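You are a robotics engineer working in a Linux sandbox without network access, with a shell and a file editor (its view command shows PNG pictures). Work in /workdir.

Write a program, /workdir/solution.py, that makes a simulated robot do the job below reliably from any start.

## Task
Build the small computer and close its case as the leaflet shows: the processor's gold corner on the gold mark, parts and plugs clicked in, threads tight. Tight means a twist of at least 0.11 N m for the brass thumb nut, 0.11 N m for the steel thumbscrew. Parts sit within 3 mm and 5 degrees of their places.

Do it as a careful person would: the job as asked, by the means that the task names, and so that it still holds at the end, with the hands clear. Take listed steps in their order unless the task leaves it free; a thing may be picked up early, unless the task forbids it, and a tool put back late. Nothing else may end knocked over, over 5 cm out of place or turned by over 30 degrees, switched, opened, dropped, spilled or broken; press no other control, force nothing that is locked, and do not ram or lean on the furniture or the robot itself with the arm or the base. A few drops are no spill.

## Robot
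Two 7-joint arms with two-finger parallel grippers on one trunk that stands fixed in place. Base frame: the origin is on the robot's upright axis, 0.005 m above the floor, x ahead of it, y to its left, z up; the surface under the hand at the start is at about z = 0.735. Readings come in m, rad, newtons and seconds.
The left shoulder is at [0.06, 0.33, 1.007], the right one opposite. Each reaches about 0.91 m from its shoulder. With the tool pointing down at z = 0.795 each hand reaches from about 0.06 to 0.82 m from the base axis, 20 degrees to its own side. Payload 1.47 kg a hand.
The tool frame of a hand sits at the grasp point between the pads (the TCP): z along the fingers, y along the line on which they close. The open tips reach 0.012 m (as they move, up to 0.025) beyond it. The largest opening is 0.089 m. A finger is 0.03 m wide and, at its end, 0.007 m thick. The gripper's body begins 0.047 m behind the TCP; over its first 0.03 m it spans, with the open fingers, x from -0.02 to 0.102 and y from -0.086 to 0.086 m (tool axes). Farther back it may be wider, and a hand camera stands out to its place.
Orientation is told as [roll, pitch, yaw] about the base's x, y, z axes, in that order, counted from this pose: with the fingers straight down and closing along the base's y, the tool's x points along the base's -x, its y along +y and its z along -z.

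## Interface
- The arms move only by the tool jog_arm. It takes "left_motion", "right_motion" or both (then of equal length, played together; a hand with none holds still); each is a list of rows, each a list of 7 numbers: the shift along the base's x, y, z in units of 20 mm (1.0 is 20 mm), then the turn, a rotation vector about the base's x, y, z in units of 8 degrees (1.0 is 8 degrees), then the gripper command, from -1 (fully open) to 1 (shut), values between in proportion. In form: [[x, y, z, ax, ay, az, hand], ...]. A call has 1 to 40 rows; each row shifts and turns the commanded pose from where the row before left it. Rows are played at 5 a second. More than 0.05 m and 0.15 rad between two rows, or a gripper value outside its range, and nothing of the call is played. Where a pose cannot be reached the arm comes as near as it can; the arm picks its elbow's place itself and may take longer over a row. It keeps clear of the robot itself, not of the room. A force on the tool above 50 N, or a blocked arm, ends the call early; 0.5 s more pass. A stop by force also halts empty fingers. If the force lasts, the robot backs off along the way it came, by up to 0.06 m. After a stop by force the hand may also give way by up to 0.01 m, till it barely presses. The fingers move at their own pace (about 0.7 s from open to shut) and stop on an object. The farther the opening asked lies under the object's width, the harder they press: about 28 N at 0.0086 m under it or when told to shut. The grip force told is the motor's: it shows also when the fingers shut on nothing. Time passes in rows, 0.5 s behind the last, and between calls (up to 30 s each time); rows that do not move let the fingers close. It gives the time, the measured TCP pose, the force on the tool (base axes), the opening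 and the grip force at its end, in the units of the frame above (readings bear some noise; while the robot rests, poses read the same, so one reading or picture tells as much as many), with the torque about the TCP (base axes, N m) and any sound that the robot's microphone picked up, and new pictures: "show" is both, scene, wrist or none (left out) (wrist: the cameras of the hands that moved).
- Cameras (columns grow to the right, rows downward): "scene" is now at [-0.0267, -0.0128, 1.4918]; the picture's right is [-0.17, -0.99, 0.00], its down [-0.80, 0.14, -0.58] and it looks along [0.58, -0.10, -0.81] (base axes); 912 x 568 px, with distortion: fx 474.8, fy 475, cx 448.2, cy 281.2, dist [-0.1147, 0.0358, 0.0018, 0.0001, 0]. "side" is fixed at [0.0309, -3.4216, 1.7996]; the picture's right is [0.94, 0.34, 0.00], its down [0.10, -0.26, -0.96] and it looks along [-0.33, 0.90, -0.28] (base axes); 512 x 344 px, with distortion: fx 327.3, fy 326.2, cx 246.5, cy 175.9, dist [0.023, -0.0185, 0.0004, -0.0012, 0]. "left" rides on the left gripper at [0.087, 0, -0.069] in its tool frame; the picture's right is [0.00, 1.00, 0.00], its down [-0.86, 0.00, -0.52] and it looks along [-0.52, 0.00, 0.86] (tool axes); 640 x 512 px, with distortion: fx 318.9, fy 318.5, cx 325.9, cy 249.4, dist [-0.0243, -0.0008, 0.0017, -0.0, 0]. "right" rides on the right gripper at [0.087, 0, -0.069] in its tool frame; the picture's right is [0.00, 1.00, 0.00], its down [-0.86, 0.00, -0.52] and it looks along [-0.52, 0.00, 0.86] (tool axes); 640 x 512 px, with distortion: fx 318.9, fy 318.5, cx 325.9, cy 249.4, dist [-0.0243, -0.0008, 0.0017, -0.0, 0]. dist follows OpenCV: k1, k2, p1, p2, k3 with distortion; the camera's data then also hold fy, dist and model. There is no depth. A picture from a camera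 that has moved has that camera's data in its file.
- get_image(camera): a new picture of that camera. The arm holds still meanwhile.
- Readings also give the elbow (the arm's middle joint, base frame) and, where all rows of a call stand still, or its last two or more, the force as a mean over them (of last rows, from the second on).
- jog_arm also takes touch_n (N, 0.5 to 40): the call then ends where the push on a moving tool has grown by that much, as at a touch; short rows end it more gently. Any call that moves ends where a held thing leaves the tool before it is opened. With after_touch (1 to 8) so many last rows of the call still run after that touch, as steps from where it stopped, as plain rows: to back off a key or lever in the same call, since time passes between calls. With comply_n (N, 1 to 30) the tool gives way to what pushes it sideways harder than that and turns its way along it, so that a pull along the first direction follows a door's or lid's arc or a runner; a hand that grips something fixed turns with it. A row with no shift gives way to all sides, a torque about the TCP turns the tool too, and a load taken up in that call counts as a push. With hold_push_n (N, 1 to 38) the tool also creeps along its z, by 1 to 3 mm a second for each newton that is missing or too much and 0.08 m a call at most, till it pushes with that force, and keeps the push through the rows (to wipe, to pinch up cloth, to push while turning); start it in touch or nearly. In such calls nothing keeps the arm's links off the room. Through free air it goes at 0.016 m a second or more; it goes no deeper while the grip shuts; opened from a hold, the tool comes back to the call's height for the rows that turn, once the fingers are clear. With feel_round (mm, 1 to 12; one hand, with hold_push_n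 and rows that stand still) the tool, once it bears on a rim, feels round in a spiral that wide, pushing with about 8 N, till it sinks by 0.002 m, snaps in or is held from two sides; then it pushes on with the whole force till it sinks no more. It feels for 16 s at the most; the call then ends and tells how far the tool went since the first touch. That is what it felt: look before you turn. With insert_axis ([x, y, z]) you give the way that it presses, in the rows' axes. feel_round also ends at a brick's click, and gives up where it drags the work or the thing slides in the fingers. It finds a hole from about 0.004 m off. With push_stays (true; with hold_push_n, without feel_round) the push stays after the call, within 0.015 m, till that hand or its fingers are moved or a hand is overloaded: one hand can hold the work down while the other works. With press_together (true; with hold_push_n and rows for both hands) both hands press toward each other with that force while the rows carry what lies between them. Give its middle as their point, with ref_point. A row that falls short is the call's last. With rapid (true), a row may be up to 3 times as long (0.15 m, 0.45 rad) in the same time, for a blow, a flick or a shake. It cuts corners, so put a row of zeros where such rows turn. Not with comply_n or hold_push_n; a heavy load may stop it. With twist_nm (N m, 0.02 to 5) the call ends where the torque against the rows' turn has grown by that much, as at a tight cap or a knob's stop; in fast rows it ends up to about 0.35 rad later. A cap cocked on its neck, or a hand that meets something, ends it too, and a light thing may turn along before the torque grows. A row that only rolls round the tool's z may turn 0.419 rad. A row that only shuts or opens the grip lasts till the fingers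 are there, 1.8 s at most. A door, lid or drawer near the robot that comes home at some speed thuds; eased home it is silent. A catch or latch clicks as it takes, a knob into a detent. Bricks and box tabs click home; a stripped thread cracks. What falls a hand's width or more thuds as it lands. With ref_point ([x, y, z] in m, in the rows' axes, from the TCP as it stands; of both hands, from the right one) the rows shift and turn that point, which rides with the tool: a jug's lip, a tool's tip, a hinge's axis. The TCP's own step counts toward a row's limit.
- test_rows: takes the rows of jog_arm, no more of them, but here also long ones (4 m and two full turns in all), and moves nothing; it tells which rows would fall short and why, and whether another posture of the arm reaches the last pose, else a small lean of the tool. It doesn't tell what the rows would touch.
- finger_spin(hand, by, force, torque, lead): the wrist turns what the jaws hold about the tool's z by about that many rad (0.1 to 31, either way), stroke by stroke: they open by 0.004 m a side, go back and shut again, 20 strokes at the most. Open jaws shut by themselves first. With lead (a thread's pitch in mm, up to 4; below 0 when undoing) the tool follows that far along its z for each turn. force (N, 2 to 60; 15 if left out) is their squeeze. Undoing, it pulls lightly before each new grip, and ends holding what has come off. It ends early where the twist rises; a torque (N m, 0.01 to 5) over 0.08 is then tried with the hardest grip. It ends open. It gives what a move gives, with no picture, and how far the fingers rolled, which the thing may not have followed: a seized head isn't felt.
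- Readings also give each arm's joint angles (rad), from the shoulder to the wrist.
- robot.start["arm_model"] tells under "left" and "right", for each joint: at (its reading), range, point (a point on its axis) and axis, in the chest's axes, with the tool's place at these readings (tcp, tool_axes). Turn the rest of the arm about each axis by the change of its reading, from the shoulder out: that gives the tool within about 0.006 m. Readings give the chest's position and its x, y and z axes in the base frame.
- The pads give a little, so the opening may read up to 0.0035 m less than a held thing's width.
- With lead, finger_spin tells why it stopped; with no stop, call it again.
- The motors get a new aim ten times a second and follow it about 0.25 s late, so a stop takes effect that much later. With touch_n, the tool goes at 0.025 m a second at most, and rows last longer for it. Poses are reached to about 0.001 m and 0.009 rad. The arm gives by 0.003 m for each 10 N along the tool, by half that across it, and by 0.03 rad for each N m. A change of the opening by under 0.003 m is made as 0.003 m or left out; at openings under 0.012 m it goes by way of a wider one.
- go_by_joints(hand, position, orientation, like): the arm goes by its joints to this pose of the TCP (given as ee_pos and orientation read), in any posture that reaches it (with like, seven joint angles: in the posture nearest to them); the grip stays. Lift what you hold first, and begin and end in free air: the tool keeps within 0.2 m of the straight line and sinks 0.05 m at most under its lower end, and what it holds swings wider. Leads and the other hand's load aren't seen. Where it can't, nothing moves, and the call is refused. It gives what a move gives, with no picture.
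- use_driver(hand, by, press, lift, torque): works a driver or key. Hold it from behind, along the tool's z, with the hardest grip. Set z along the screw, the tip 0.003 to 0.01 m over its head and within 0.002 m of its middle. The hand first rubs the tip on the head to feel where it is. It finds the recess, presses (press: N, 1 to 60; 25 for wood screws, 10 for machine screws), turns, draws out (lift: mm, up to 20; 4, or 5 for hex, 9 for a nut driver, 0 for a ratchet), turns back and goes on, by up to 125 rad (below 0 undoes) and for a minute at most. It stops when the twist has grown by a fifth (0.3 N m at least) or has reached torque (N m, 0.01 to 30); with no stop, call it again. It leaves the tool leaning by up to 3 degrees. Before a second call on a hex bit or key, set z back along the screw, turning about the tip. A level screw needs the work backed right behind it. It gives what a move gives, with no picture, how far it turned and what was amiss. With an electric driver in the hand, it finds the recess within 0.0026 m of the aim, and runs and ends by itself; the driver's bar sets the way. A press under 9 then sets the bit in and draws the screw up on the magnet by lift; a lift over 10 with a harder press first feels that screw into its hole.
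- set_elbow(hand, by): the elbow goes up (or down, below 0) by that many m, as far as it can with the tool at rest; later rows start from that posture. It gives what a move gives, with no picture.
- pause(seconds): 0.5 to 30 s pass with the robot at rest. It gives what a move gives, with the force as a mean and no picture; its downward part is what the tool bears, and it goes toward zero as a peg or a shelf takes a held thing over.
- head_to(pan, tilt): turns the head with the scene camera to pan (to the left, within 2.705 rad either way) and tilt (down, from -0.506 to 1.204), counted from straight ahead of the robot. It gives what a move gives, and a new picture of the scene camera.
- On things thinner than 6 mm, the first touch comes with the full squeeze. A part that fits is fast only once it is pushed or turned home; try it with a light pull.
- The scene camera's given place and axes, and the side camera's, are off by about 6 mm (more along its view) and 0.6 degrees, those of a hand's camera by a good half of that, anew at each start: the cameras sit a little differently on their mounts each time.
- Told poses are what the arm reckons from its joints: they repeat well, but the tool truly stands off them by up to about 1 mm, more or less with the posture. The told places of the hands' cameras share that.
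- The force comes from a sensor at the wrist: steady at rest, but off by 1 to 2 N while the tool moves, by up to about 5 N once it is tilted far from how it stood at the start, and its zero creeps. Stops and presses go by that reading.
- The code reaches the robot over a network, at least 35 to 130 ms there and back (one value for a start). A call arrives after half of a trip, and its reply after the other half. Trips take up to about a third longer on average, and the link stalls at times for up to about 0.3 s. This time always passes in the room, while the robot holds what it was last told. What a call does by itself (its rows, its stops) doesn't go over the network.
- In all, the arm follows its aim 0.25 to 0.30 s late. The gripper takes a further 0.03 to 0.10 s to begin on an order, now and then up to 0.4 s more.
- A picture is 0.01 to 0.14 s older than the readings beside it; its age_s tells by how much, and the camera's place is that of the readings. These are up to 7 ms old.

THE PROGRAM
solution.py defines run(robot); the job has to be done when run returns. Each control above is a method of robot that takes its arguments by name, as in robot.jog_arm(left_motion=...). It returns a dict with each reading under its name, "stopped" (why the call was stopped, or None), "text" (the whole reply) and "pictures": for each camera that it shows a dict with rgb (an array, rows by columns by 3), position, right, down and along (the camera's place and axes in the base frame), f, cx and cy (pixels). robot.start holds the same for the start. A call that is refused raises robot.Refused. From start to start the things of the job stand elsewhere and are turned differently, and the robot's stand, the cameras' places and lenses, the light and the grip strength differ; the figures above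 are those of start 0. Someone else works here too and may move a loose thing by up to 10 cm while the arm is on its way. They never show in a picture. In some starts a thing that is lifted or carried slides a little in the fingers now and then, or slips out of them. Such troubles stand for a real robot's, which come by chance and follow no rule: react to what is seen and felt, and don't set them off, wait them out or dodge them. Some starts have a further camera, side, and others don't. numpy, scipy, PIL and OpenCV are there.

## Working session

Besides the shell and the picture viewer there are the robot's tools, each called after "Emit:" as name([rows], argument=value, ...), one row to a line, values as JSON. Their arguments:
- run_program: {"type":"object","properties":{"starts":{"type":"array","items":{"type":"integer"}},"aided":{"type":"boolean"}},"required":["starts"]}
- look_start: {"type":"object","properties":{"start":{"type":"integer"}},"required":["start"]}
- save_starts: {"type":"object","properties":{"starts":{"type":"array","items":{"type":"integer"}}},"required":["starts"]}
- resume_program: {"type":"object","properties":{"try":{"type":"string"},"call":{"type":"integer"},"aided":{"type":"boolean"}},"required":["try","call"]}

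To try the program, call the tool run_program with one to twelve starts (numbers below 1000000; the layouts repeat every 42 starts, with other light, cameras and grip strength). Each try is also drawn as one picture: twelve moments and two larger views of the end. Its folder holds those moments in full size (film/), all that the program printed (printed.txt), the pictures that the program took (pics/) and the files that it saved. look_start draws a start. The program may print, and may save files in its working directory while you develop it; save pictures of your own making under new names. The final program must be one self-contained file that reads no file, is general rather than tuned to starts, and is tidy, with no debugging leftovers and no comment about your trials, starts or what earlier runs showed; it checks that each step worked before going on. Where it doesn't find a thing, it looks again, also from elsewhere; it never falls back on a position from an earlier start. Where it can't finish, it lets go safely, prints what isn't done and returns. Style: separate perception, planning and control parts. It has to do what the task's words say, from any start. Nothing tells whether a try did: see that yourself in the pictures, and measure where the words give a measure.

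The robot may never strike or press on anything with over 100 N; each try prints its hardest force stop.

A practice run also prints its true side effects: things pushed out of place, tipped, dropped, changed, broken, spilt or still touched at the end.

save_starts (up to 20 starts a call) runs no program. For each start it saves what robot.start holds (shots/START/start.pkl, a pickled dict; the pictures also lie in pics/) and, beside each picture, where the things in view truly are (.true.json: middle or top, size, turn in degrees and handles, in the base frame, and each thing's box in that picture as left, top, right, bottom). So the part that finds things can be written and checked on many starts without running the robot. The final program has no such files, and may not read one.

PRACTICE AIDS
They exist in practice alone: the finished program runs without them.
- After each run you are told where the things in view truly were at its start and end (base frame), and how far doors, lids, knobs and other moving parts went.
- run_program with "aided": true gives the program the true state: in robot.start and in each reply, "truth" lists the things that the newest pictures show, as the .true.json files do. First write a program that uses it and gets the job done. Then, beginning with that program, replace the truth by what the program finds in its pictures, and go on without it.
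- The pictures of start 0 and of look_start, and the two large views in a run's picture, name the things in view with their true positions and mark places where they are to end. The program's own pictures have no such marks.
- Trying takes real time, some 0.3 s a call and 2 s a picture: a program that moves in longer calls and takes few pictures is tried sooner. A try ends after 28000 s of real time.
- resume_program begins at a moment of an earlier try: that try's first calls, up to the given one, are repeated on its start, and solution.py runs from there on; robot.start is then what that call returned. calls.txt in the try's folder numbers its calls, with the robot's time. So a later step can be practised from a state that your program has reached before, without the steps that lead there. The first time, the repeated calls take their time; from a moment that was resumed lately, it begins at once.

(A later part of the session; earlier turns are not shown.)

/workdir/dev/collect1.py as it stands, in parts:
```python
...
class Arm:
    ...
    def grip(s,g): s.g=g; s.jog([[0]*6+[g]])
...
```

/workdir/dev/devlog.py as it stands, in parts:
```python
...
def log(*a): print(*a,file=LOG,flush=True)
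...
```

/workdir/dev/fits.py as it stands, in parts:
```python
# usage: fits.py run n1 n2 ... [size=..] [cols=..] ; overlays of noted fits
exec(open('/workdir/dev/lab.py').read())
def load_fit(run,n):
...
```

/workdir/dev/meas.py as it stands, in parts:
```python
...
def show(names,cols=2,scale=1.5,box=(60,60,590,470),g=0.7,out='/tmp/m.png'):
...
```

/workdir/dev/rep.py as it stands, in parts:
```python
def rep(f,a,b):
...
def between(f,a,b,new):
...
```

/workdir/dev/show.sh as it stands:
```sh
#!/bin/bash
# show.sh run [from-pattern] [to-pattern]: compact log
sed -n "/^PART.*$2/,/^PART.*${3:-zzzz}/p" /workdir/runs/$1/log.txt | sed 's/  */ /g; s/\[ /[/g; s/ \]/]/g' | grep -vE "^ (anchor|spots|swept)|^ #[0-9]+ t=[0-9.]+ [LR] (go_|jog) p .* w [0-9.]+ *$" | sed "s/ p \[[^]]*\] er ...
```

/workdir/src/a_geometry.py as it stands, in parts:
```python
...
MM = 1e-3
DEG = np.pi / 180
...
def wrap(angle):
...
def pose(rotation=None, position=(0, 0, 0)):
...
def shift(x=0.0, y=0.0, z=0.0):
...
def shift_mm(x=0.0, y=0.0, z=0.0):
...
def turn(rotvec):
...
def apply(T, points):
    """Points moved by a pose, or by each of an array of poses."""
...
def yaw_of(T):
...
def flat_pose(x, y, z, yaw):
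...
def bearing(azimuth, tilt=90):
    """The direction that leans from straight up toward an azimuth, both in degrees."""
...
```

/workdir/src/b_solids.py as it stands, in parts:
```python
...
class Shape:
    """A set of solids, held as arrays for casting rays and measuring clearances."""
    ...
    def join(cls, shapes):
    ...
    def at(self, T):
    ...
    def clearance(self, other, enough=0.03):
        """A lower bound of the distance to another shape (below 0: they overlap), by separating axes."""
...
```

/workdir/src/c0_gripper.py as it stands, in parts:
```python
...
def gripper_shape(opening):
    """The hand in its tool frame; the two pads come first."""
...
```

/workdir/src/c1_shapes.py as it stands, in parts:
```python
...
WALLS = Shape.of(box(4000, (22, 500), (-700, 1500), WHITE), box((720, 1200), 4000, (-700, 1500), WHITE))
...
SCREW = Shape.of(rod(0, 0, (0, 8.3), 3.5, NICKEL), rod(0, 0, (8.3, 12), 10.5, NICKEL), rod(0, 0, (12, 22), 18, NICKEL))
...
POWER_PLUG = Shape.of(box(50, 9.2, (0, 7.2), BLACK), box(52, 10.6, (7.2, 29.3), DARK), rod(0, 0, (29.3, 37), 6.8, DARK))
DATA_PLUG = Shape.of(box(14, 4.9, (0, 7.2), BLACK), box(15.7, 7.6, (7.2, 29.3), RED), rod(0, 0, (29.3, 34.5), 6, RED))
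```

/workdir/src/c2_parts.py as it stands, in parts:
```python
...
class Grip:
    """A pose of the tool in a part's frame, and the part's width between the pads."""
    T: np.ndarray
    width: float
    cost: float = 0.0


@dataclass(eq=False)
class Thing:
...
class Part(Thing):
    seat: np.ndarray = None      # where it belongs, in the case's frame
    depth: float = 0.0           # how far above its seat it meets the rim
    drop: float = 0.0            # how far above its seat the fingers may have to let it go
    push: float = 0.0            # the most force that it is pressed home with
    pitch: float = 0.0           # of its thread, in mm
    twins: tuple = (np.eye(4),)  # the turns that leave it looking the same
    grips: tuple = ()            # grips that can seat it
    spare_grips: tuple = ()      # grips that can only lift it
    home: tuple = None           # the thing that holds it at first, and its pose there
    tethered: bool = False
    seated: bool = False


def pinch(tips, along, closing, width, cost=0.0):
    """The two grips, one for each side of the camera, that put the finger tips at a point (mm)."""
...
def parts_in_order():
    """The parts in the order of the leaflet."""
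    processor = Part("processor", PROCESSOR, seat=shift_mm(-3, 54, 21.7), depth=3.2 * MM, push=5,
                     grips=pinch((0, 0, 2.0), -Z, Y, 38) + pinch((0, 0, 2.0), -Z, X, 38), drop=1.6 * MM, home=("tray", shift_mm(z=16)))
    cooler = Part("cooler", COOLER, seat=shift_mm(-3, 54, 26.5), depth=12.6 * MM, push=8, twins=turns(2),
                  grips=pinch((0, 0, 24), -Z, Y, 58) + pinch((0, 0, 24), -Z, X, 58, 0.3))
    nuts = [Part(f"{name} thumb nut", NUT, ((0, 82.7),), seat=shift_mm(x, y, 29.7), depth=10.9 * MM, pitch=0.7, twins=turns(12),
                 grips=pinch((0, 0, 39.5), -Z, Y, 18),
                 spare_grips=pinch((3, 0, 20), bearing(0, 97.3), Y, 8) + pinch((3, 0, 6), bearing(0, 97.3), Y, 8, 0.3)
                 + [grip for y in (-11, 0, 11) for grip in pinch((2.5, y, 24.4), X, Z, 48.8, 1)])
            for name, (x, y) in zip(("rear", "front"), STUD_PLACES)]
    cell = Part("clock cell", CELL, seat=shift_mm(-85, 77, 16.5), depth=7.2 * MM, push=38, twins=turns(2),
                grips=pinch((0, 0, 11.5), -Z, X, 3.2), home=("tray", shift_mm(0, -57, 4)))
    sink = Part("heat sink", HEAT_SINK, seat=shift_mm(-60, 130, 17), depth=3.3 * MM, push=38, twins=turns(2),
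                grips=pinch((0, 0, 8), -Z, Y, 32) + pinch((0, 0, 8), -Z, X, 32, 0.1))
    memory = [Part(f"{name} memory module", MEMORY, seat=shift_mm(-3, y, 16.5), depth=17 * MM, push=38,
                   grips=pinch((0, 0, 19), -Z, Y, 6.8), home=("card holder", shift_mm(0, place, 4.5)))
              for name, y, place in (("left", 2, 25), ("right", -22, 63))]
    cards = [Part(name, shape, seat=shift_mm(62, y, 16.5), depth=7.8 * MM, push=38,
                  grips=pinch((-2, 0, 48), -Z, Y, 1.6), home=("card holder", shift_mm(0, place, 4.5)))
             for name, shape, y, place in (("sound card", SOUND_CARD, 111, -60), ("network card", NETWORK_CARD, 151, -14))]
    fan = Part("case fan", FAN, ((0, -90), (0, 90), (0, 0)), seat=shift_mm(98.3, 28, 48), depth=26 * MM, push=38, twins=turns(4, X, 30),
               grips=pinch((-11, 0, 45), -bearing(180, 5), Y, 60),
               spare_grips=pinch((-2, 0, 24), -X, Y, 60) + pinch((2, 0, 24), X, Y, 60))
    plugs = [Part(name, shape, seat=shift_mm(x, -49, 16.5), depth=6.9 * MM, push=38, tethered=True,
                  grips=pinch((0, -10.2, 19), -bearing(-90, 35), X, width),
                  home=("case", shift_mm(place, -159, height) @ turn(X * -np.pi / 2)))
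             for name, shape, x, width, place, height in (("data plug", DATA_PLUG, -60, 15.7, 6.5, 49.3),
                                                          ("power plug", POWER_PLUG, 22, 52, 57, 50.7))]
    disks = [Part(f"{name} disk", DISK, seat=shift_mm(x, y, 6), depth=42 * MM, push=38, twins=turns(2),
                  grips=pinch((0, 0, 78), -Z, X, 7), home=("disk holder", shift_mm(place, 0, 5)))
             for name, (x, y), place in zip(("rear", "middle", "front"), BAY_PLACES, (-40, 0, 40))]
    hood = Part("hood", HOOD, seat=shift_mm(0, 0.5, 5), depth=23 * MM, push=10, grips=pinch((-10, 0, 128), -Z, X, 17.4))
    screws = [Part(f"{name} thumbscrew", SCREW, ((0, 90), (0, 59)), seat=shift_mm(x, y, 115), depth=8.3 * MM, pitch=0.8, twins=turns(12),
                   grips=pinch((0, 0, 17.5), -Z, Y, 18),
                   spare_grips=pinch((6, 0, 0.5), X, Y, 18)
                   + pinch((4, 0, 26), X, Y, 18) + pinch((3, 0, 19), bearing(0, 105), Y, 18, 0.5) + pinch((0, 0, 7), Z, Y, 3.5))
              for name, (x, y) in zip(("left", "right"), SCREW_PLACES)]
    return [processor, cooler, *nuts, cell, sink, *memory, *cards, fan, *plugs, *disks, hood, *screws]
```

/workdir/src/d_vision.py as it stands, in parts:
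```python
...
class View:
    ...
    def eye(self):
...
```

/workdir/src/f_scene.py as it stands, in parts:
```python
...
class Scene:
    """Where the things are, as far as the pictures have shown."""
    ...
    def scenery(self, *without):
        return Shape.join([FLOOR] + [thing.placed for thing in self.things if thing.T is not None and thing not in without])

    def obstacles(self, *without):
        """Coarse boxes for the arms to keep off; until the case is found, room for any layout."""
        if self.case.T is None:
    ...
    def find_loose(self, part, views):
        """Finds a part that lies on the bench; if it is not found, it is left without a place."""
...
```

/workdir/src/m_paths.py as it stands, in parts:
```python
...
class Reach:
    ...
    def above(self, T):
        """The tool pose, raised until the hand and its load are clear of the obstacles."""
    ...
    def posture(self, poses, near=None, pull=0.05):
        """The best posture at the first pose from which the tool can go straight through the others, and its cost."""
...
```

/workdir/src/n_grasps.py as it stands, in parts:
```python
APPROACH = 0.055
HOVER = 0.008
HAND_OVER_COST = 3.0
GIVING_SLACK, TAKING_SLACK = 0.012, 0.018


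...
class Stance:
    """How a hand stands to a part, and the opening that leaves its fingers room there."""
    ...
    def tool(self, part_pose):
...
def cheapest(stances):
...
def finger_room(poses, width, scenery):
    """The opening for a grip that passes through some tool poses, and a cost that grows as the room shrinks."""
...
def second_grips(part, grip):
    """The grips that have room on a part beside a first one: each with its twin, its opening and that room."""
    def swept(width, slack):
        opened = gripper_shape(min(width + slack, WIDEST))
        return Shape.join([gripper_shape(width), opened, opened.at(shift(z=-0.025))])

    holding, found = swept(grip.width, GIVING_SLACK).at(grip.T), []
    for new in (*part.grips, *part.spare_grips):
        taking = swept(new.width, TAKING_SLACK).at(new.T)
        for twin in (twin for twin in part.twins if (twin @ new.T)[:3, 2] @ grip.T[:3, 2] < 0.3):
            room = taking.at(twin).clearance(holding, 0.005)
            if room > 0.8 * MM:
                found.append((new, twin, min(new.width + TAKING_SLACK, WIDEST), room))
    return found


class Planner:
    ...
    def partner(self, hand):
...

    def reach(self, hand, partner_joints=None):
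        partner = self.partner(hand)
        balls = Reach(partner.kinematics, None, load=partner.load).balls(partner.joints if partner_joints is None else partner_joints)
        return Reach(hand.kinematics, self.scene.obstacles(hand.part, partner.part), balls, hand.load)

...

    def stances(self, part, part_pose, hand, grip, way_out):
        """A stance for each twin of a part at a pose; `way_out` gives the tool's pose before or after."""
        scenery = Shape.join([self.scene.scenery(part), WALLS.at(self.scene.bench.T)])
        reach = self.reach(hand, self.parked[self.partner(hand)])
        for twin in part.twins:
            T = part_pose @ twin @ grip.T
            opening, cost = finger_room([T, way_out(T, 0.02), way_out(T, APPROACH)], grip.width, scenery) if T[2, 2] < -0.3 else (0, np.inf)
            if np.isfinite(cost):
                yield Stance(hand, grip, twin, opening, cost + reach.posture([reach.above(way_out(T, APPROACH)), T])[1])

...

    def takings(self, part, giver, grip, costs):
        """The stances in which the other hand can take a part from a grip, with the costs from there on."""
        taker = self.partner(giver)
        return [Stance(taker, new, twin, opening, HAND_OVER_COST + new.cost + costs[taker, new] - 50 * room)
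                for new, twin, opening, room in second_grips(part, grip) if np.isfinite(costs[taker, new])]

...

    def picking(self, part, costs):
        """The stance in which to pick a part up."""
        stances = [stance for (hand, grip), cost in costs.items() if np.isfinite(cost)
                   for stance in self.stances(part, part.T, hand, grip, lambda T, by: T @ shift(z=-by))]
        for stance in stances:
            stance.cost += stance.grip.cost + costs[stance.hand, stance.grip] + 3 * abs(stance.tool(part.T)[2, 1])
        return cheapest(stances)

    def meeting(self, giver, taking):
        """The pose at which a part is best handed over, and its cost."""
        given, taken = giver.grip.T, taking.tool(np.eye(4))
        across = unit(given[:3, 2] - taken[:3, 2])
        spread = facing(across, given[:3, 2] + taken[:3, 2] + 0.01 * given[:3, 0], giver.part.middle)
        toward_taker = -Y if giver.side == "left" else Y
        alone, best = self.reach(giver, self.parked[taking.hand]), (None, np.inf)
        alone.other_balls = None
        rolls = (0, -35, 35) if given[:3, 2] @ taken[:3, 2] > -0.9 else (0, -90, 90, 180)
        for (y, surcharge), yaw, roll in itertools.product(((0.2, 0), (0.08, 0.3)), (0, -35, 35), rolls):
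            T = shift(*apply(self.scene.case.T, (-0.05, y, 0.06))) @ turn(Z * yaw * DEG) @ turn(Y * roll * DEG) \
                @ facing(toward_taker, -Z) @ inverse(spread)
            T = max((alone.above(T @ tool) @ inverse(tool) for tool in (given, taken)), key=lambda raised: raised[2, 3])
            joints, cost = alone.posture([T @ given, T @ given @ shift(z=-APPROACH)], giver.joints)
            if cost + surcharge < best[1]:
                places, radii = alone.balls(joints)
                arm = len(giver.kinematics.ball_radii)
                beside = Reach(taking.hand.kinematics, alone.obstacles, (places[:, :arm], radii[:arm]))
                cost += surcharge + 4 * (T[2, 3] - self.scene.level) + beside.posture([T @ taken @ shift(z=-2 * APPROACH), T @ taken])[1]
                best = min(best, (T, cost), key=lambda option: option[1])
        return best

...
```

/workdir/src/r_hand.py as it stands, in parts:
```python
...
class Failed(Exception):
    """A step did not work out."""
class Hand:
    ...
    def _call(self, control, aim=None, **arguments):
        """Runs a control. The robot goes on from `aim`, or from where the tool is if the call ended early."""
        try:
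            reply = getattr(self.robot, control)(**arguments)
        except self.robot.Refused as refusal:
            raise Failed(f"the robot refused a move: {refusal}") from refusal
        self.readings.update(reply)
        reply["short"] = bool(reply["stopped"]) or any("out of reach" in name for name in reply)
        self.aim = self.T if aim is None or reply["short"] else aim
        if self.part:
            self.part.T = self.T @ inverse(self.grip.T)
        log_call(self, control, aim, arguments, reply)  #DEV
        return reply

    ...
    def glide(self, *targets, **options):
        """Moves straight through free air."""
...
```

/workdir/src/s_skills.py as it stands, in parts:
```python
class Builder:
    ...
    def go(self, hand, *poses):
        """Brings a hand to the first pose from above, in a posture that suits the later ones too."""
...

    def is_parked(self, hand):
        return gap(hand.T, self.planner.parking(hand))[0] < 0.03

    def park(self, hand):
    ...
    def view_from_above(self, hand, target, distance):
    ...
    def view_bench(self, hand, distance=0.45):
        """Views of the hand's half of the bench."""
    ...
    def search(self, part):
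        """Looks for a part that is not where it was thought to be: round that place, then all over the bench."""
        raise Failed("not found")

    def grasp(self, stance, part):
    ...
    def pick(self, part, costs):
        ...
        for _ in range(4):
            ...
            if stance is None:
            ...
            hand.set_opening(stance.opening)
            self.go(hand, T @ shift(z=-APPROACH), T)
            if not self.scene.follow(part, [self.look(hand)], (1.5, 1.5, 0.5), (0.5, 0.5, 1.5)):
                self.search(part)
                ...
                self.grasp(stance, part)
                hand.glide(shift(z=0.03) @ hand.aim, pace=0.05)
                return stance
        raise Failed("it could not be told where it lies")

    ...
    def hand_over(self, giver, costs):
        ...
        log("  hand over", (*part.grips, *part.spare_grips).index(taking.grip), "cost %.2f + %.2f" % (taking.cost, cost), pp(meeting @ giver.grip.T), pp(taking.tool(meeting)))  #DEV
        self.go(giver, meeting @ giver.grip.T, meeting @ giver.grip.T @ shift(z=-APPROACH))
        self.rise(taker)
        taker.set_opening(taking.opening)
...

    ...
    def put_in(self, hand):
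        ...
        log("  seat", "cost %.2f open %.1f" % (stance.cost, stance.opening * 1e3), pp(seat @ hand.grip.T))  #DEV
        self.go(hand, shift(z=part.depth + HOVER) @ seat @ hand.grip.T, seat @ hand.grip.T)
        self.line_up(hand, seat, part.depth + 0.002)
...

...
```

Emit:
run_program(starts=[0])

```text
start 0: the program ran to its end; ended at 220 s after 111 calls; force stops 0; side effects: mini nut is still touched; picture: runs/010_start0/film.png
truly, at the start (base frame, m): black case hood middle [0.526, -0.434, 0.811], turned 178.0 degrees; square processor middle [0.415, 0.077, 0.753], turned -104.0 degrees; low fan cooler middle [0.462, 0.261, 0.755], turned -102.0 degrees; blue memory module middle [0.751, 0.386, 0.757], turned -113.0 degrees; blue memory module middle [0.737, 0.351, 0.757], turned -113.0 degrees; green network card middle [0.719, 0.306, 0.778], turned -113.0 degrees; red sound card middle [0.702, 0.263, 0.778], turned -113.0 degrees; solid-state disk middle [0.552, 0.373, 0.79], turned -108.0 degrees; solid-state disk middle [0.514, 0.386, 0.79], turned -108.0 degrees; solid-state disk middle [0.476, 0.398, 0.79], turned -108.0 degrees; clock cell middle [0.401, 0.022, 0.749], turned -104.0 degrees; brass thumb nut middle [0.733, 0.145, 0.742], turned -134.0 degrees; brass thumb nut middle [0.366, 0.149, 0.742], turned -28.0 degrees; orange heat sink middle [0.612, 0.466, 0.745], turned -45.0 degrees; white case fan middle [0.555, 0.182, 0.747], turned 76.0 degrees; black power plug middle [0.572, -0.214, 0.786], turned 76.0 degrees
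truly, at the end (base frame, m): black case hood middle [0.526, -0.434, 0.811], turned 178.0 degrees; square processor middle [0.56, -0.007, 0.759], turned -104.0 degrees; low fan cooler middle [0.449, 0.213, 0.755], turned -103.0 degrees; blue memory module middle [0.751, 0.386, 0.757], turned -113.0 degrees; blue memory module middle [0.737, 0.351, 0.757], turned -113.0 degrees; green network card middle [0.719, 0.306, 0.778], turned -113.0 degrees; red sound card middle [0.702, 0.263, 0.778], turned -113.0 degrees; solid-state disk middle [0.552, 0.373, 0.79], turned -108.0 degrees; solid-state disk middle [0.514, 0.386, 0.79], turned -108.0 degrees; solid-state disk middle [0.476, 0.398, 0.79], turned -108.0 degrees; clock cell middle [0.401, 0.022, 0.749], turned -104.0 degrees; brass thumb nut middle [0.52, 0.03, 0.904], turned 125.0 degrees; orange heat sink middle [0.612, 0.466, 0.745], turned -45.0 degrees; white case fan middle [0.555, 0.182, 0.747], turned 76.0 degrees; black power plug middle [0.572, -0.214, 0.786], turned 76.0 degrees; red data plug middle [0.522, -0.201, 0.785], turned 133.0 degrees
FAILED cooler not found
FAILED rear thumb nut the robot refused a move: it found no way there; nothing moved
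```

```bash
cd /workdir && sed -n '/^PART cooler/,$p' runs/010_start0/log.txt | sed 's/  */ /g' | cut -c1-170; tail -3 runs/010_start0/calls.txt; ls runs/010_start0/film | tail -4
```

```text
PART cooler cpu 45
 pick left 0 cost 0.09 open 76.2 [462.6 260.5 779.2 180. 0. -12. ]
 #73 t=153.5 L jog p [559.4 -6.2 833.8] err [-0.3 -0.2 -0.6] F [-0.2 0.1 0.1] w 56.4 
 #74 t=154.6 L jog p [559.6 -6.3 834.1] err [-0.1 -0.3 -0.3] F [-0.3 0. 0.3] w 76.4 
 #75 t=156.5 L go_ p [461.8 260.9 833.8] err [-0.8 0.3 -0.4] F [-0.3 0.5 -0.2] w 76.4 
 follow cooler near 0.10 far 0.19 c 0.32 n 300 moved [-11.07 -7.62 4.32 -2.54 0.96 0.9 ]
FAILED cooler not found
PART rear thumb nut cpu 46
 pick left 3 cost 3.08 open 26.2 [ 367.8 153. 763. 180. 0.9 -117.8]
 #77 t=160.5 L jog p [462.4 260.4 834.5] err [-0.2 -0.2 0.3] F [0. 0.3 0.1] w 26.4 
 #78 t=162.4 L go_ p [416.9 197.2 894.2] err [ 0. 0.6 -0.1] F [0.1 0.2 0. ] w 26.4 
 #79 t=164.1 L go_ p [367.1 151.9 817.9] err [-0.3 -0.3 -0.1] F [0.1 0.3 0.1] w 26.4 
 follow rear thumb nut near 0.76 far 0.77 c 0.77 n 87 moved [-0.58 0.33 0. -0.06 0.04 0.45]
 #81 t=165.1 L jog p [366.8 153.1 784.2] err [-0.3 0. -0.8] F [-0.1 0.4 0.2] w 26.4 
 #82 t=167.1 L jog {'touch_n': 6} p [366.8 152.9 762.9] err [-0.4 -0.4 -0.1] F [-0.4 -0.2 0.2] w 26.4 
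 #83 t=168.2 L jog p [366.8 152.9 763. ] err [-0.4 -0.4 0. ] F [-0.4 -0.2 0.3] w 8.5 
 #84 t=169.8 L jog p [367.4 153.4 793.3] err [0.2 0.1 0.3] F [-0.1 0.2 -0.2] w 8.5 
 follow rear thumb nut near 0.76 far 0.81 c 0.44 n 74 moved [-0.53 0.42 0.05 -0.07 0.12 0.02]
 hand over 6 cost 9.56 + 0.82 [546.5 161.4 859.1 135. 0.4 0. ] [550.8 123.9 851. 173. -44.5 100.3]
 #86 t=175.4 L go_ p [366.9 153.1 863.9] err [-0.2 -0.3 0.6] F [-0.2 0.1 -0.3] w 8.5 
 #87 t=177.8 L go_ p [547.1 161.8 859.1] err [ 0.6 0.4 -0. ] F [-0.2 0.5 -0.1] w 8.5 
 #88 t=179.2 R jog p [ 400.1 -429.9 1130.1] err [0.1 0.1 0.1] F [-0.3 0.2 0.2] w 67.2 
 #89 t=181.9 R go_ p [552.5 46.6 928.3] err [ 0.3 0.2 -0.4] F [-0.2 1.3 1.3] w 67.2 
 #90 t=183.2 R jog p [551. 99.4 875.3] err [-0.7 -0.1 -0.4] F [-0.1 1.3 1.4] w 67.2 
 follow rear thumb nut near 0.70 far 0.75 c 0.42 n 56 moved [ 0.21 -0.53 -0.44 0.04 -0.15 -0.27]
 #92 t=184.1 R jog p [552.1 108.2 865.9] err [ 0.5 0.1 -0.1] F [-0.1 1.3 1.3] w 67.2 
 #93 t=186.2 R jog {'touch_n': 6} p [552.1 124. 850.5] err [0.6 0.3 0. ] F [-0.3 1.3 1.3] w 67.2 
 #94 t=188.0 R jog p [551.7 123.8 850.6] err [0.2 0.1 0.1] F [-0.8 0.9 1.4] w 48.8 
 #95 t=189.0 L jog p [546.9 161.5 859.1] err [ 0.4 0.1 -0. ] F [-0.2 0.4 0.3] w 19.6 
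 #96 t=190.5 L jog p [547.3 239.5 936.6] err [ 0.3 0.3 -0.3] F [-0.1 0.5 0.1] w 19.6 
 follow rear thumb nut near 0.58 far 0.69 c 0.63 n 105 moved [-0.06 0.58 -0.71 -3.56 0.46 -2.62]
 hand over 3 cost 5.82 + 1.29 [ 533.6 18.8 919.5 125.9 62.6 -112.3] [ 512. 48.7 908.8 -106.5 -18.5 -139.5]
 #98 t=200.1 R go_ p [ 505. 13.3 1070.6] err [ 0.2 -0.4 0.5] F [0.2 1.4 0.5] w 48.8 
 #99 t=201.8 R go_ p [534.2 18.1 919.3] err [ 0.6 -0.7 -0.2] F [-1. 1. 2.9] w 48.8 
 #100 t=202.9 L jog p [547.1 239.6 936.8] err [ 0.1 0.4 -0.1] F [-0.1 0.3 0.2] w 25.6 
 #101 t=205.2 L go_ p [603.7 382.2 996.7] err [0.2 0.1 0.5] F [ 0. -0.1 -0.1] w 25.6 
 #102 t=207.9 L go_ p [451.7 134.1 938.4] err [ 0.2 -0.4 -0.1] F [0.4 0.3 0.2] w 25.6 
 #103 t=209.2 L jog p [493.2 74.8 918.5] err [ 0.1 -0.7 0.4] F [0.1 0.6 0.3] w 25.6 
 follow rear thumb nut near 0.76 far 0.83 c 0.65 n 79 moved [ 0.68 2.52 -0.75 0.04 0.46 0.76]
 #105 t=210.3 L jog p [500.3 67. 914. ] err [-0.3 -0.5 -0. ] F [-0.1 0.4 0.1] w 25.6 
 #106 t=212.3 L jog {'touch_n': 6} p [512.5 50.3 907.8] err [-0.5 -0.1 -0.2] F [0. 0.4 0.3] w 25.6 
 #107 t=213.6 L jog p [513.5 50.3 908.1] err [ 0.5 -0.1 0.1] F [0.6 0.7 0.6] w 8.5 
 #108 t=214.6 R jog p [533.5 18.6 919.2] err [-0.1 -0.2 -0.3] F [-1.3 1.1 2.9] w 61.2 
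 #109 t=216.2 R jog p [593.9 -69. 949.4] err [-0.3 -0.9 0.2] F [-1. 1.3 2.8] w 61.2 
 follow rear thumb nut near 0.79 far 0.79 c 0.36 n 74 moved [-0.22 0.61 0.8 -0.04 5.4 0.36]
 hand over 8 cost 9.62 + 0.74 [536.7 156.1 838.7 135. 0.6 35.2] [557.7 134.2 838.7 167.9 -43.7 142.7]
FAILED rear thumb nut the robot refused a move: it found no way there; nothing moved
108 214.6 s jog_arm
109 216.2 s jog_arm
110 216.3 s get_image
08_152s.png
09_179s.png
10_200s.png
11_220s.png
```

View /workdir/runs/010_start0/film.png

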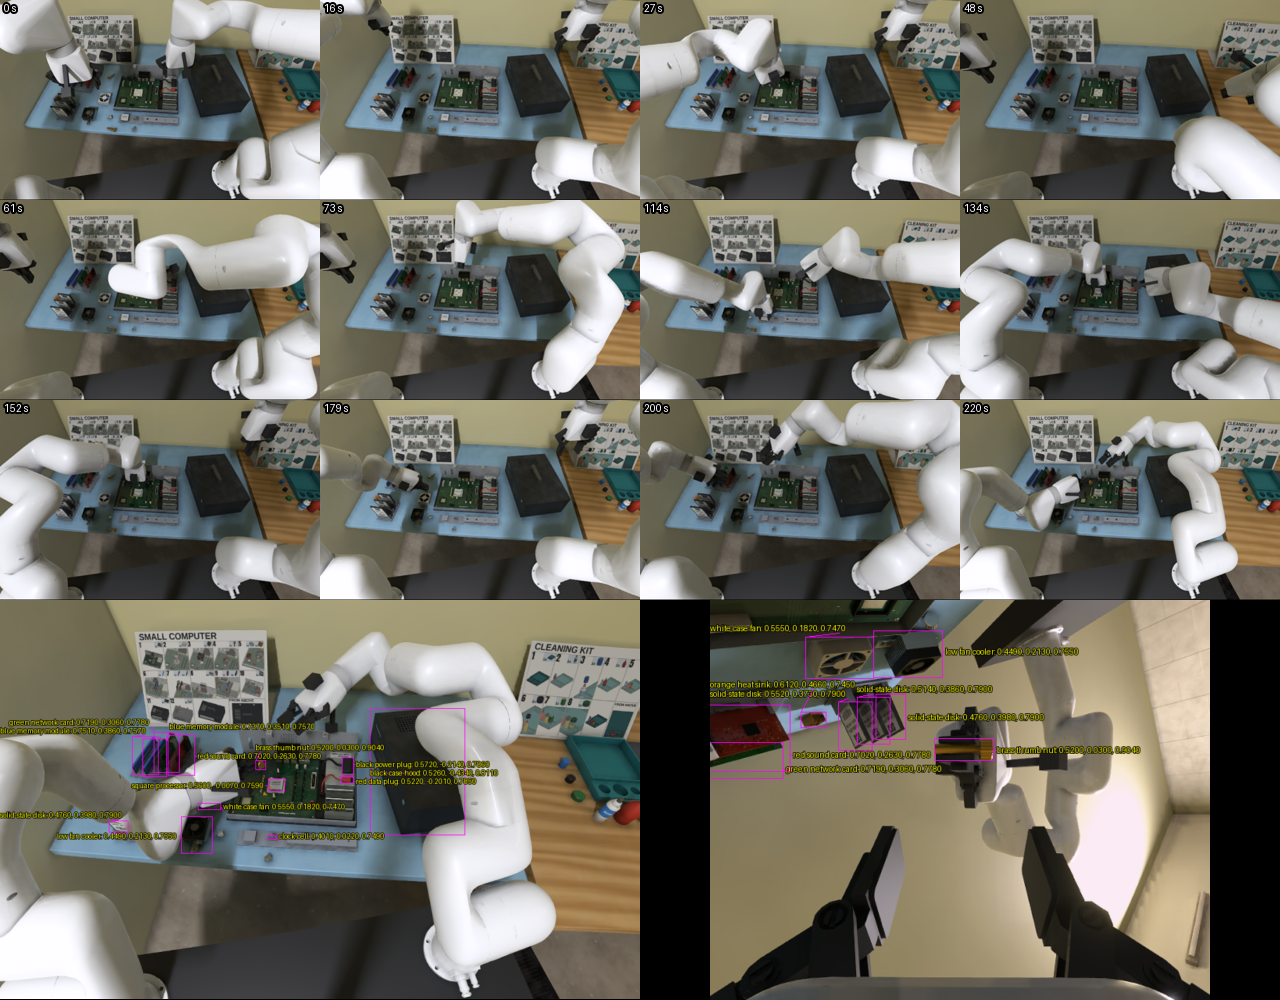

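```bash
cd /workdir && cat > dev/t_grips.py <<'E'
exec(open('/workdir/dev/lab.py').read())
def worst(A,B):
    r=sorted((A[[i]].clearance(B[[j]]),i,j) for i in range(len(A)) for j in range(len(B)) if A.hard[i] and B.hard[j] and np.linalg.norm(A.centre[i]-B.centre[j])<A.radius[i]+B.radius[j]+.01)
    return [(round(c*1e3,1),i,j) for c,i,j in r[:3]]
if sys.argv[0].endswith('t_grips.py'):
  for p in parts_in_order():
    if any(a in p.name for a in sys.argv[1:]):
        G=[*p.grips,*p.spare_grips]
        for i,g in enumerate(G):
            d={}
            for new,twin,o,room in second_grips(p,g): d.setdefault(G.index(new),[]).append(round(room*1e3))
            print(p.name,i,{k:(len(v),max(v)) for k,v in d.items()})
E
python3 dev/t_grips.py "rear thumb" "left thumbs" fan; cat > /tmp/x.py <<'E'
exec(open('/workdir/dev/t_grips.py').read())
P=parts_in_order(); S=Scene(P); S.case.T=np.eye(4)
for p in P: p.T=p.seat if not p.tethered else p.home[1]
for p in P[-6:]: p.T=None
for p in P:
    if p.tethered:
        for T in (p.T,p.seat):
            for g in p.grips:
                sc=S.scenery(p)[1:]
                print(p.name,[(c,i,(sc.centre[j]*1e3).round()) for c,i,j in worst(gripper_shape(g.width+.005).at(T@g.T),sc)])
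E
python3 /tmp/x.py | sed 's/array//g; s/  */ /g'
```

```text
rear thumb nut 0 {2: (4, 1), 3: (3, 1), 4: (12, 5), 5: (11, 5)}
rear thumb nut 1 {2: (4, 1), 3: (3, 1), 4: (12, 5), 5: (11, 5)}
rear thumb nut 2 {0: (4, 1), 1: (4, 1), 6: (7, 5), 7: (7, 5), 8: (7, 5), 9: (7, 5), 10: (7, 5), 11: (7, 5)}
rear thumb nut 3 {0: (3, 1), 1: (3, 1), 6: (7, 5), 7: (7, 5), 8: (7, 5), 9: (7, 5), 10: (7, 5), 11: (7, 5)}
rear thumb nut 4 {0: (12, 5), 1: (12, 5)}
rear thumb nut 5 {0: (11, 5), 1: (11, 5)}
rear thumb nut 6 {2: (7, 5), 3: (7, 5)}
rear thumb nut 7 {2: (7, 5), 3: (7, 5)}
rear thumb nut 8 {2: (7, 5), 3: (7, 5)}
rear thumb nut 9 {2: (7, 5), 3: (7, 5)}
rear thumb nut 10 {2: (7, 5), 3: (7, 5)}
rear thumb nut 11 {2: (7, 5), 3: (7, 5)}
case fan 0 {0: (1, 5), 1: (1, 5), 2: (3, 5), 3: (3, 5), 4: (3, 5), 5: (2, 5)}
case fan 1 {0: (1, 5), 1: (1, 5), 2: (3, 5), 3: (3, 5), 4: (3, 5), 5: (3, 5)}
case fan 2 {0: (3, 5), 1: (3, 5), 4: (2, 5), 5: (2, 5)}
case fan 3 {0: (3, 5), 1: (3, 5), 4: (2, 5), 5: (2, 5)}
case fan 4 {0: (3, 5), 1: (3, 5), 2: (2, 5), 3: (2, 5)}
case fan 5 {0: (2, 5), 1: (3, 5), 2: (2, 5), 3: (2, 5)}
left thumbscrew 0 {2: (12, 1), 3: (11, 1), 8: (12, 5), 9: (12, 5)}
left thumbscrew 1 {2: (12, 1), 3: (11, 1), 8: (12, 5), 9: (12, 5)}
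left thumbscrew 2 {0: (12, 1), 1: (12, 1)}
left thumbscrew 3 {0: (11, 1), 1: (11, 1)}
left thumbscrew 4 {8: (11, 3), 9: (11, 3)}
left thumbscrew 5 {8: (12, 3), 9: (12, 3)}
left thumbscrew 6 {}
left thumbscrew 7 {}
left thumbscrew 8 {0: (12, 5), 1: (12, 5), 4: (11, 3), 5: (12, 3)}
left thumbscrew 9 {0: (12, 5), 1: (12, 5), 4: (11, 3), 5: (12, 3)}
data plug [(-18.5, 13, ([-3., 2., 38.])), (-15.8, 13, ([-3., 2., 32.])), (-6.8, 14, ([-3., 2., 38.]))]
data plug [(1.1, 3, ([ 57., -141., 51.])), (1.5, 0, ([ 53., -123., 25.])), (1.5, 1, ([ 53., -123., 25.]))]
data plug [(2.1, 1, ([ -67., -123., 26.])), (3.8, 1, ([-62., -86., 26.])), (4.6, 0, ([ -37., -123., 26.]))]
data plug [(2.1, 0, ([ -67., -123., 26.])), (3.8, 0, ([-62., -86., 26.])), (4.6, 1, ([ -37., -123., 26.]))]
power plug [(-16.3, 13, ([-3., 2., 38.])), (-13.6, 13, ([-3., 2., 32.])), (-12.6, 6, ([116., 1., 64.]))]
power plug [(-12.6, 7, ([116., 1., 64.])), (-12.0, 10, ([106., -79., 116.])), (-5.4, 5, ([116., 1., 64.]))]
power plug [(-2.3, 0, ([ 53., -123., 25.])), (-2.3, 1, ([ 53., -123., 25.])), (1.9, 0, ([ 53., -75., 15.]))]
power plug [(-2.3, 0, ([ 53., -123., 25.])), (-2.3, 1, ([ 53., -123., 25.])), (1.9, 0, ([-21., -75., 15.]))]
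```

```bash
cd /workdir
python3 - <<'E'
import sys; sys.path.insert(0,'/workdir/dev')
from rep import *
f='src/c2_parts.py'
rep(f,"    tethered: bool = False\n","    meeting: np.ndarray = None   # for a plug on its lead: where it changes hands, in the case's frame\n")
between(f,"                 spare_grips=pinch((3, 0, 20)","            for name, (x, y) in zip((\"rear\", \"front\")",'''                 spare_grips=pinch((3, 0, 18), X, Y, 8) + pinch((2.5, 0, 2), bearing(0, 97.3), Y, 8, 0.3) + pinch((5, 0, 52), X, Y, 18, 0.3)
                 + [grip for y in (-11, 0, 11) for grip in pinch((2.5, y, 24.4), X, Z, 48.8, 1)])
''')
between(f,"    plugs = [","    disks = [",'''    plugs = [Part(name, shape, seat=shift_mm(x, -49, 16.5), depth=6.9 * MM, push=38, grips=grips, spare_grips=spare_grips,
                  home=("case", shift_mm(place, -159, height) @ turn(X * -90 * DEG)),
                  meeting=shift_mm(place - 20, -124, 67) @ turn(X * -55 * DEG))
             for name, shape, x, place, height, grips, spare_grips in (
                 ("data plug", DATA_PLUG, -60, 6.5, 49.3, pinch((0, 0, 18), -Z, Y, 7.6), pinch((0, 2.2, 0), Y, X, 15.7)),
                 ("power plug", POWER_PLUG, 22, 57, 50.7, pinch((11, 0, 16), -Z, Y, 10.6), pinch((-24, 3.3, 14.6), Y, Z, 29.3)))]
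''')
between(f,"                   grips=pinch((0, 0, 17.5)","              for name, (x, y) in zip((\"left\", \"right\"), SCREW",'''                   grips=[grip for z, cost in ((13.5, 0), (17.3, 0.2), (18.5, 0.8)) for grip in pinch((0, 0, z), -Z, Y, 18, cost)],
                   spare_grips=pinch((6, 0, 0.3), X, Y, 18) + pinch((4, 0, 26), X, Y, 18) + pinch((0, 0, 7), Z, Y, 3.5))
''')
f='src/n_grasps.py'
rep(f,"if room > 0.8 * MM:","if room > 0.3 * MM:")
between(f,"    def stances(","    def takings(",'''    def carrying(self, part, start, end):
        """The poses through which a plug or the hood is carried straight; none for parts that swing with the arm."""
        if part.meeting is not None:
            return [shift(z=0.012 * (start[2, 2] < 0.3)) @ start, end]
        if part is not self.scene.hood:
            return []
        height, yaw = self.scene.level + HOOD_LIFT, wrap(yaw_of(end) - yaw_of(start))
        turning = [flat_pose(*HOOD_TURNING_PLACE, height, yaw_of(start) + angle) for angle in np.linspace(0, yaw, 6)]
        return [shift(z=height - T[2, 3]) @ T for T in (start, *turning, end)] + [end]

    def stances(self, part, part_pose, hand, grip, way_out, carried):
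        """A stance for each twin of a part at a pose; `way_out` gives the tool's pose before or after."""
        scenery = Shape.join([self.scene.scenery(part), WALLS.at(self.scene.bench.T)])
        reach = self.reach(hand, self.parked[self.partner(hand)], part)
        for twin in part.twins:
            T, *later = (pose @ twin @ grip.T for pose in (part_pose, *carried))
            if T[2, 2] < -0.3:
                opening, cost = finger_room([T, way_out(T, 0.02), way_out(T, APPROACH), *later], grip.width, scenery)
                if np.isfinite(cost):
                    yield Stance(hand, grip, twin, opening, cost + reach.posture([reach.above(way_out(T, APPROACH)), T, *later])[1], later)

    def seating(self, part, hand, grip):
        """The best stance for setting a part into its seat with a grip."""
        case = self.scene.case.T
        return cheapest(self.stances(part, case @ shift(z=part.drop) @ part.seat, hand, grip, lambda T, by: shift(z=by) @ T,
                                     [] if part.meeting is None or hand.part else [case @ part.meeting]))

''')
between(f,"    def picking(","    def meeting(",'''    def picking(self, part, costs, goal=None):
        """The stance in which to pick a part up, for its seat or another goal."""
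        goal = self.scene.case.T @ (part.seat if part.meeting is None else part.meeting) if goal is None else goal
        stances = [stance for (hand, grip), cost in costs.items() if np.isfinite(cost) for stance in
                   self.stances(part, part.T, hand, grip, lambda T, by: T @ shift(z=-by), self.carrying(part, part.T, goal))]
        for stance in stances:
            stance.cost += stance.grip.cost + costs[stance.hand, stance.grip] + 3 * abs(stance.tool(part.T)[2, 1])
        return cheapest(stances)

''')
rep(f,'''and its cost."""
        given, taken''','''and its cost."""
        if giver.part.meeting is not None:
            return self.scene.case.T @ giver.part.meeting, 0
        given, taken''')
rep(f,"def reach(self, hand, partner_joints=None):","def reach(self, hand, partner_joints=None, without=None):")
rep(f,"obstacles(hand.part, partner.part)","obstacles(hand.part, without)")
rep(f,"    cost: float\n\n","    cost: float\n    later: list = ()\n\n")
rep(f,"HAND_OVER_COST = 3.0\n","HAND_OVER_COST = 3.0\nHOOD_LIFT, HOOD_TURNING_PLACE = 0.14, (0.56, -0.33)\n")
f='src/f_scene.py'
rep(f,"thing.T is not None and thing not in without])\n\n    def find_case","thing.T is not None and thing not in without\n                                   and (thing.T[2, 3] < self.level + 0.06 or thing is self.hood)])\n\n    def find_case")
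f='src/s_skills.py'
rep(f,"self.go(hand, T @ shift(z=-APPROACH), T)\n","self.go(hand, T @ shift(z=-APPROACH), T, *stance.later)\n")
rep(f,"                hand.glide(shift(z=0.03) @ hand.aim, pace=0.05)\n","                hand.glide(shift(z=0.01 if stance.later else 0.03) @ hand.aim, pace=0.05)\n")
rep(f,"        self.go(giver, meeting @ giver.grip.T, meeting @ giver.grip.T @ shift(z=-APPROACH))\n","        self.carry(giver, meeting, meeting @ giver.grip.T @ shift(z=-APPROACH))\n")
rep(f,"self.go(hand, shift(z=part.depth + HOVER) @ seat @ hand.grip.T, seat @ hand.grip.T)","self.carry(hand, shift(z=part.depth + HOVER) @ seat, seat @ hand.grip.T)")
rep(f,"    def is_parked(",'''    def carry(self, hand, goal, then):
        """Takes the held part to a goal, from where the tool will go on to another pose."""
        way = self.planner.carrying(hand.part, hand.part.T, goal)
        if not way:
            return self.go(hand, goal @ hand.grip.T, then)
        self.park(self.planner.partner(hand))
        hand.glide(*(T @ hand.grip.T for T in way), pace=0.08)

    def is_parked(''')
rep(f,'''        raise Failed("not found")
''','''        nearest, old = self.hands[int(part.T[1, 3] < 0)], apply(part.T, part.middle)
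        views = [view for y in (-0.07, 0.07) for view in self.view_from_above(nearest, old + (-0.04, y, 0), 0.33)]
        self.scene.find_loose(part, views)
        if part.T is None:
            self.scene.find_loose(part, [view for hand in self.hands for view in self.view_bench(hand)])
        if part.T is None:
            raise Failed("it was not found")
''')
rep('src/c2_parts.py','depth=23 * MM, push=10','depth=118 * MM, push=10')
rep('src/n_grasps.py',"[shift(z=0.012 * (start[2, 2] < 0.3)) @ start, end]","[end]")
rep('src/r_hand.py',"            raise Failed(f\"the robot refused","            log(\"REFUSED\", self.side, control, self.joints, {k: np.array(v) for k, v in arguments.items()}, self.readings[\"left_joint angles\"], self.readings[\"right_joint angles\"])  #DEV\n            raise Failed(f\"the robot refused")
E
cat > dev/dry.sh <<'E'
#!/bin/bash
cd /workdir; export OMP_NUM_THREADS=1 OPENBLAS_NUM_THREADS=1
python3 dev/t_dry.py "$@" 2>&1 | tee /tmp/dry_$1.out | grep -vE "^      #|over seat|touched|pressed|spun|RESULT" | sed 's/\[[^]]*\]//g' | tr -d '\n' | sed 's/PART/\n/g; s/== /\n==/g; s/  */ /g' | grep -E "==|pick|FAILED" | cut -c1-${W:-190}
E
chmod +x dev/dry.sh; W=400 dev/dry.sh 0 1 4 plug hood screw
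```

```text
==start 0views 18
 data plugFAILED data plug the fingers have no room to take it cpu 0.3
 power plugFAILED power plug the fingers have no room to take it cpu 0.0
 hood pick right 0 cost 0.77 open 35.6 seat cost 0.15 open 35.6 cpu 1.7
 left thumbscrew pick left 7 cost 3.43 open 36.2 hand over 2 cost 3.35 + 0.92 seat cost 0.71 open 36.2 FAILED left thumbscrew the right arm has no free way cpu 10.8
 right thumbscrew pick left 6 cost 4.16 open 36.2 hand over 2 cost 3.14 + 0.93 seat cost 0.04 open 36.2 cpu 11.0calls 102 time 206.7999999999994
==start 1views 18
 data plug pick right 2 cost 8.05 open 19.7 hand over 1 cost 4.24 + 0.00 seat cost 0.64 open 16.0 cpu 3.5
 power plugFAILED power plug the fingers have no room to take it cpu 0.0
 hood pick right 0 cost 1.03 open 35.6 seat cost 0.16 open 35.6 cpu 1.3
 left thumbscrew pick left 7 cost 3.17 open 36.2 hand over 2 cost 3.14 + 0.98 seat cost 0.04 open 36.2 cpu 14.8
 right thumbscrew pick left 7 cost 3.16 open 36.2 hand over 2 cost 3.14 + 1.08 seat cost 0.04 open 36.2 cpu 12.2calls 246 time 267.9999999999974
==start 4views 18
 data plug pick right 2 cost 7.86 open 19.7 hand over 1 cost 4.67 + 0.00 seat cost 0.65 open 16.0 cpu 2.5
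 power plugFAILED power plug the fingers have no room to take it cpu 0.0
 hood pick right 1 cost 2.19 open 35.6 seat cost 0.16 open 35.6 cpu 1.8
 left thumbscrewFAILED left thumbscrew the fingers have no room to take it cpu 4.6
 right thumbscrewFAILED right thumbscrew the fingers have no room to take it cpu 3.9calls 324 time 171.59999999999866
```

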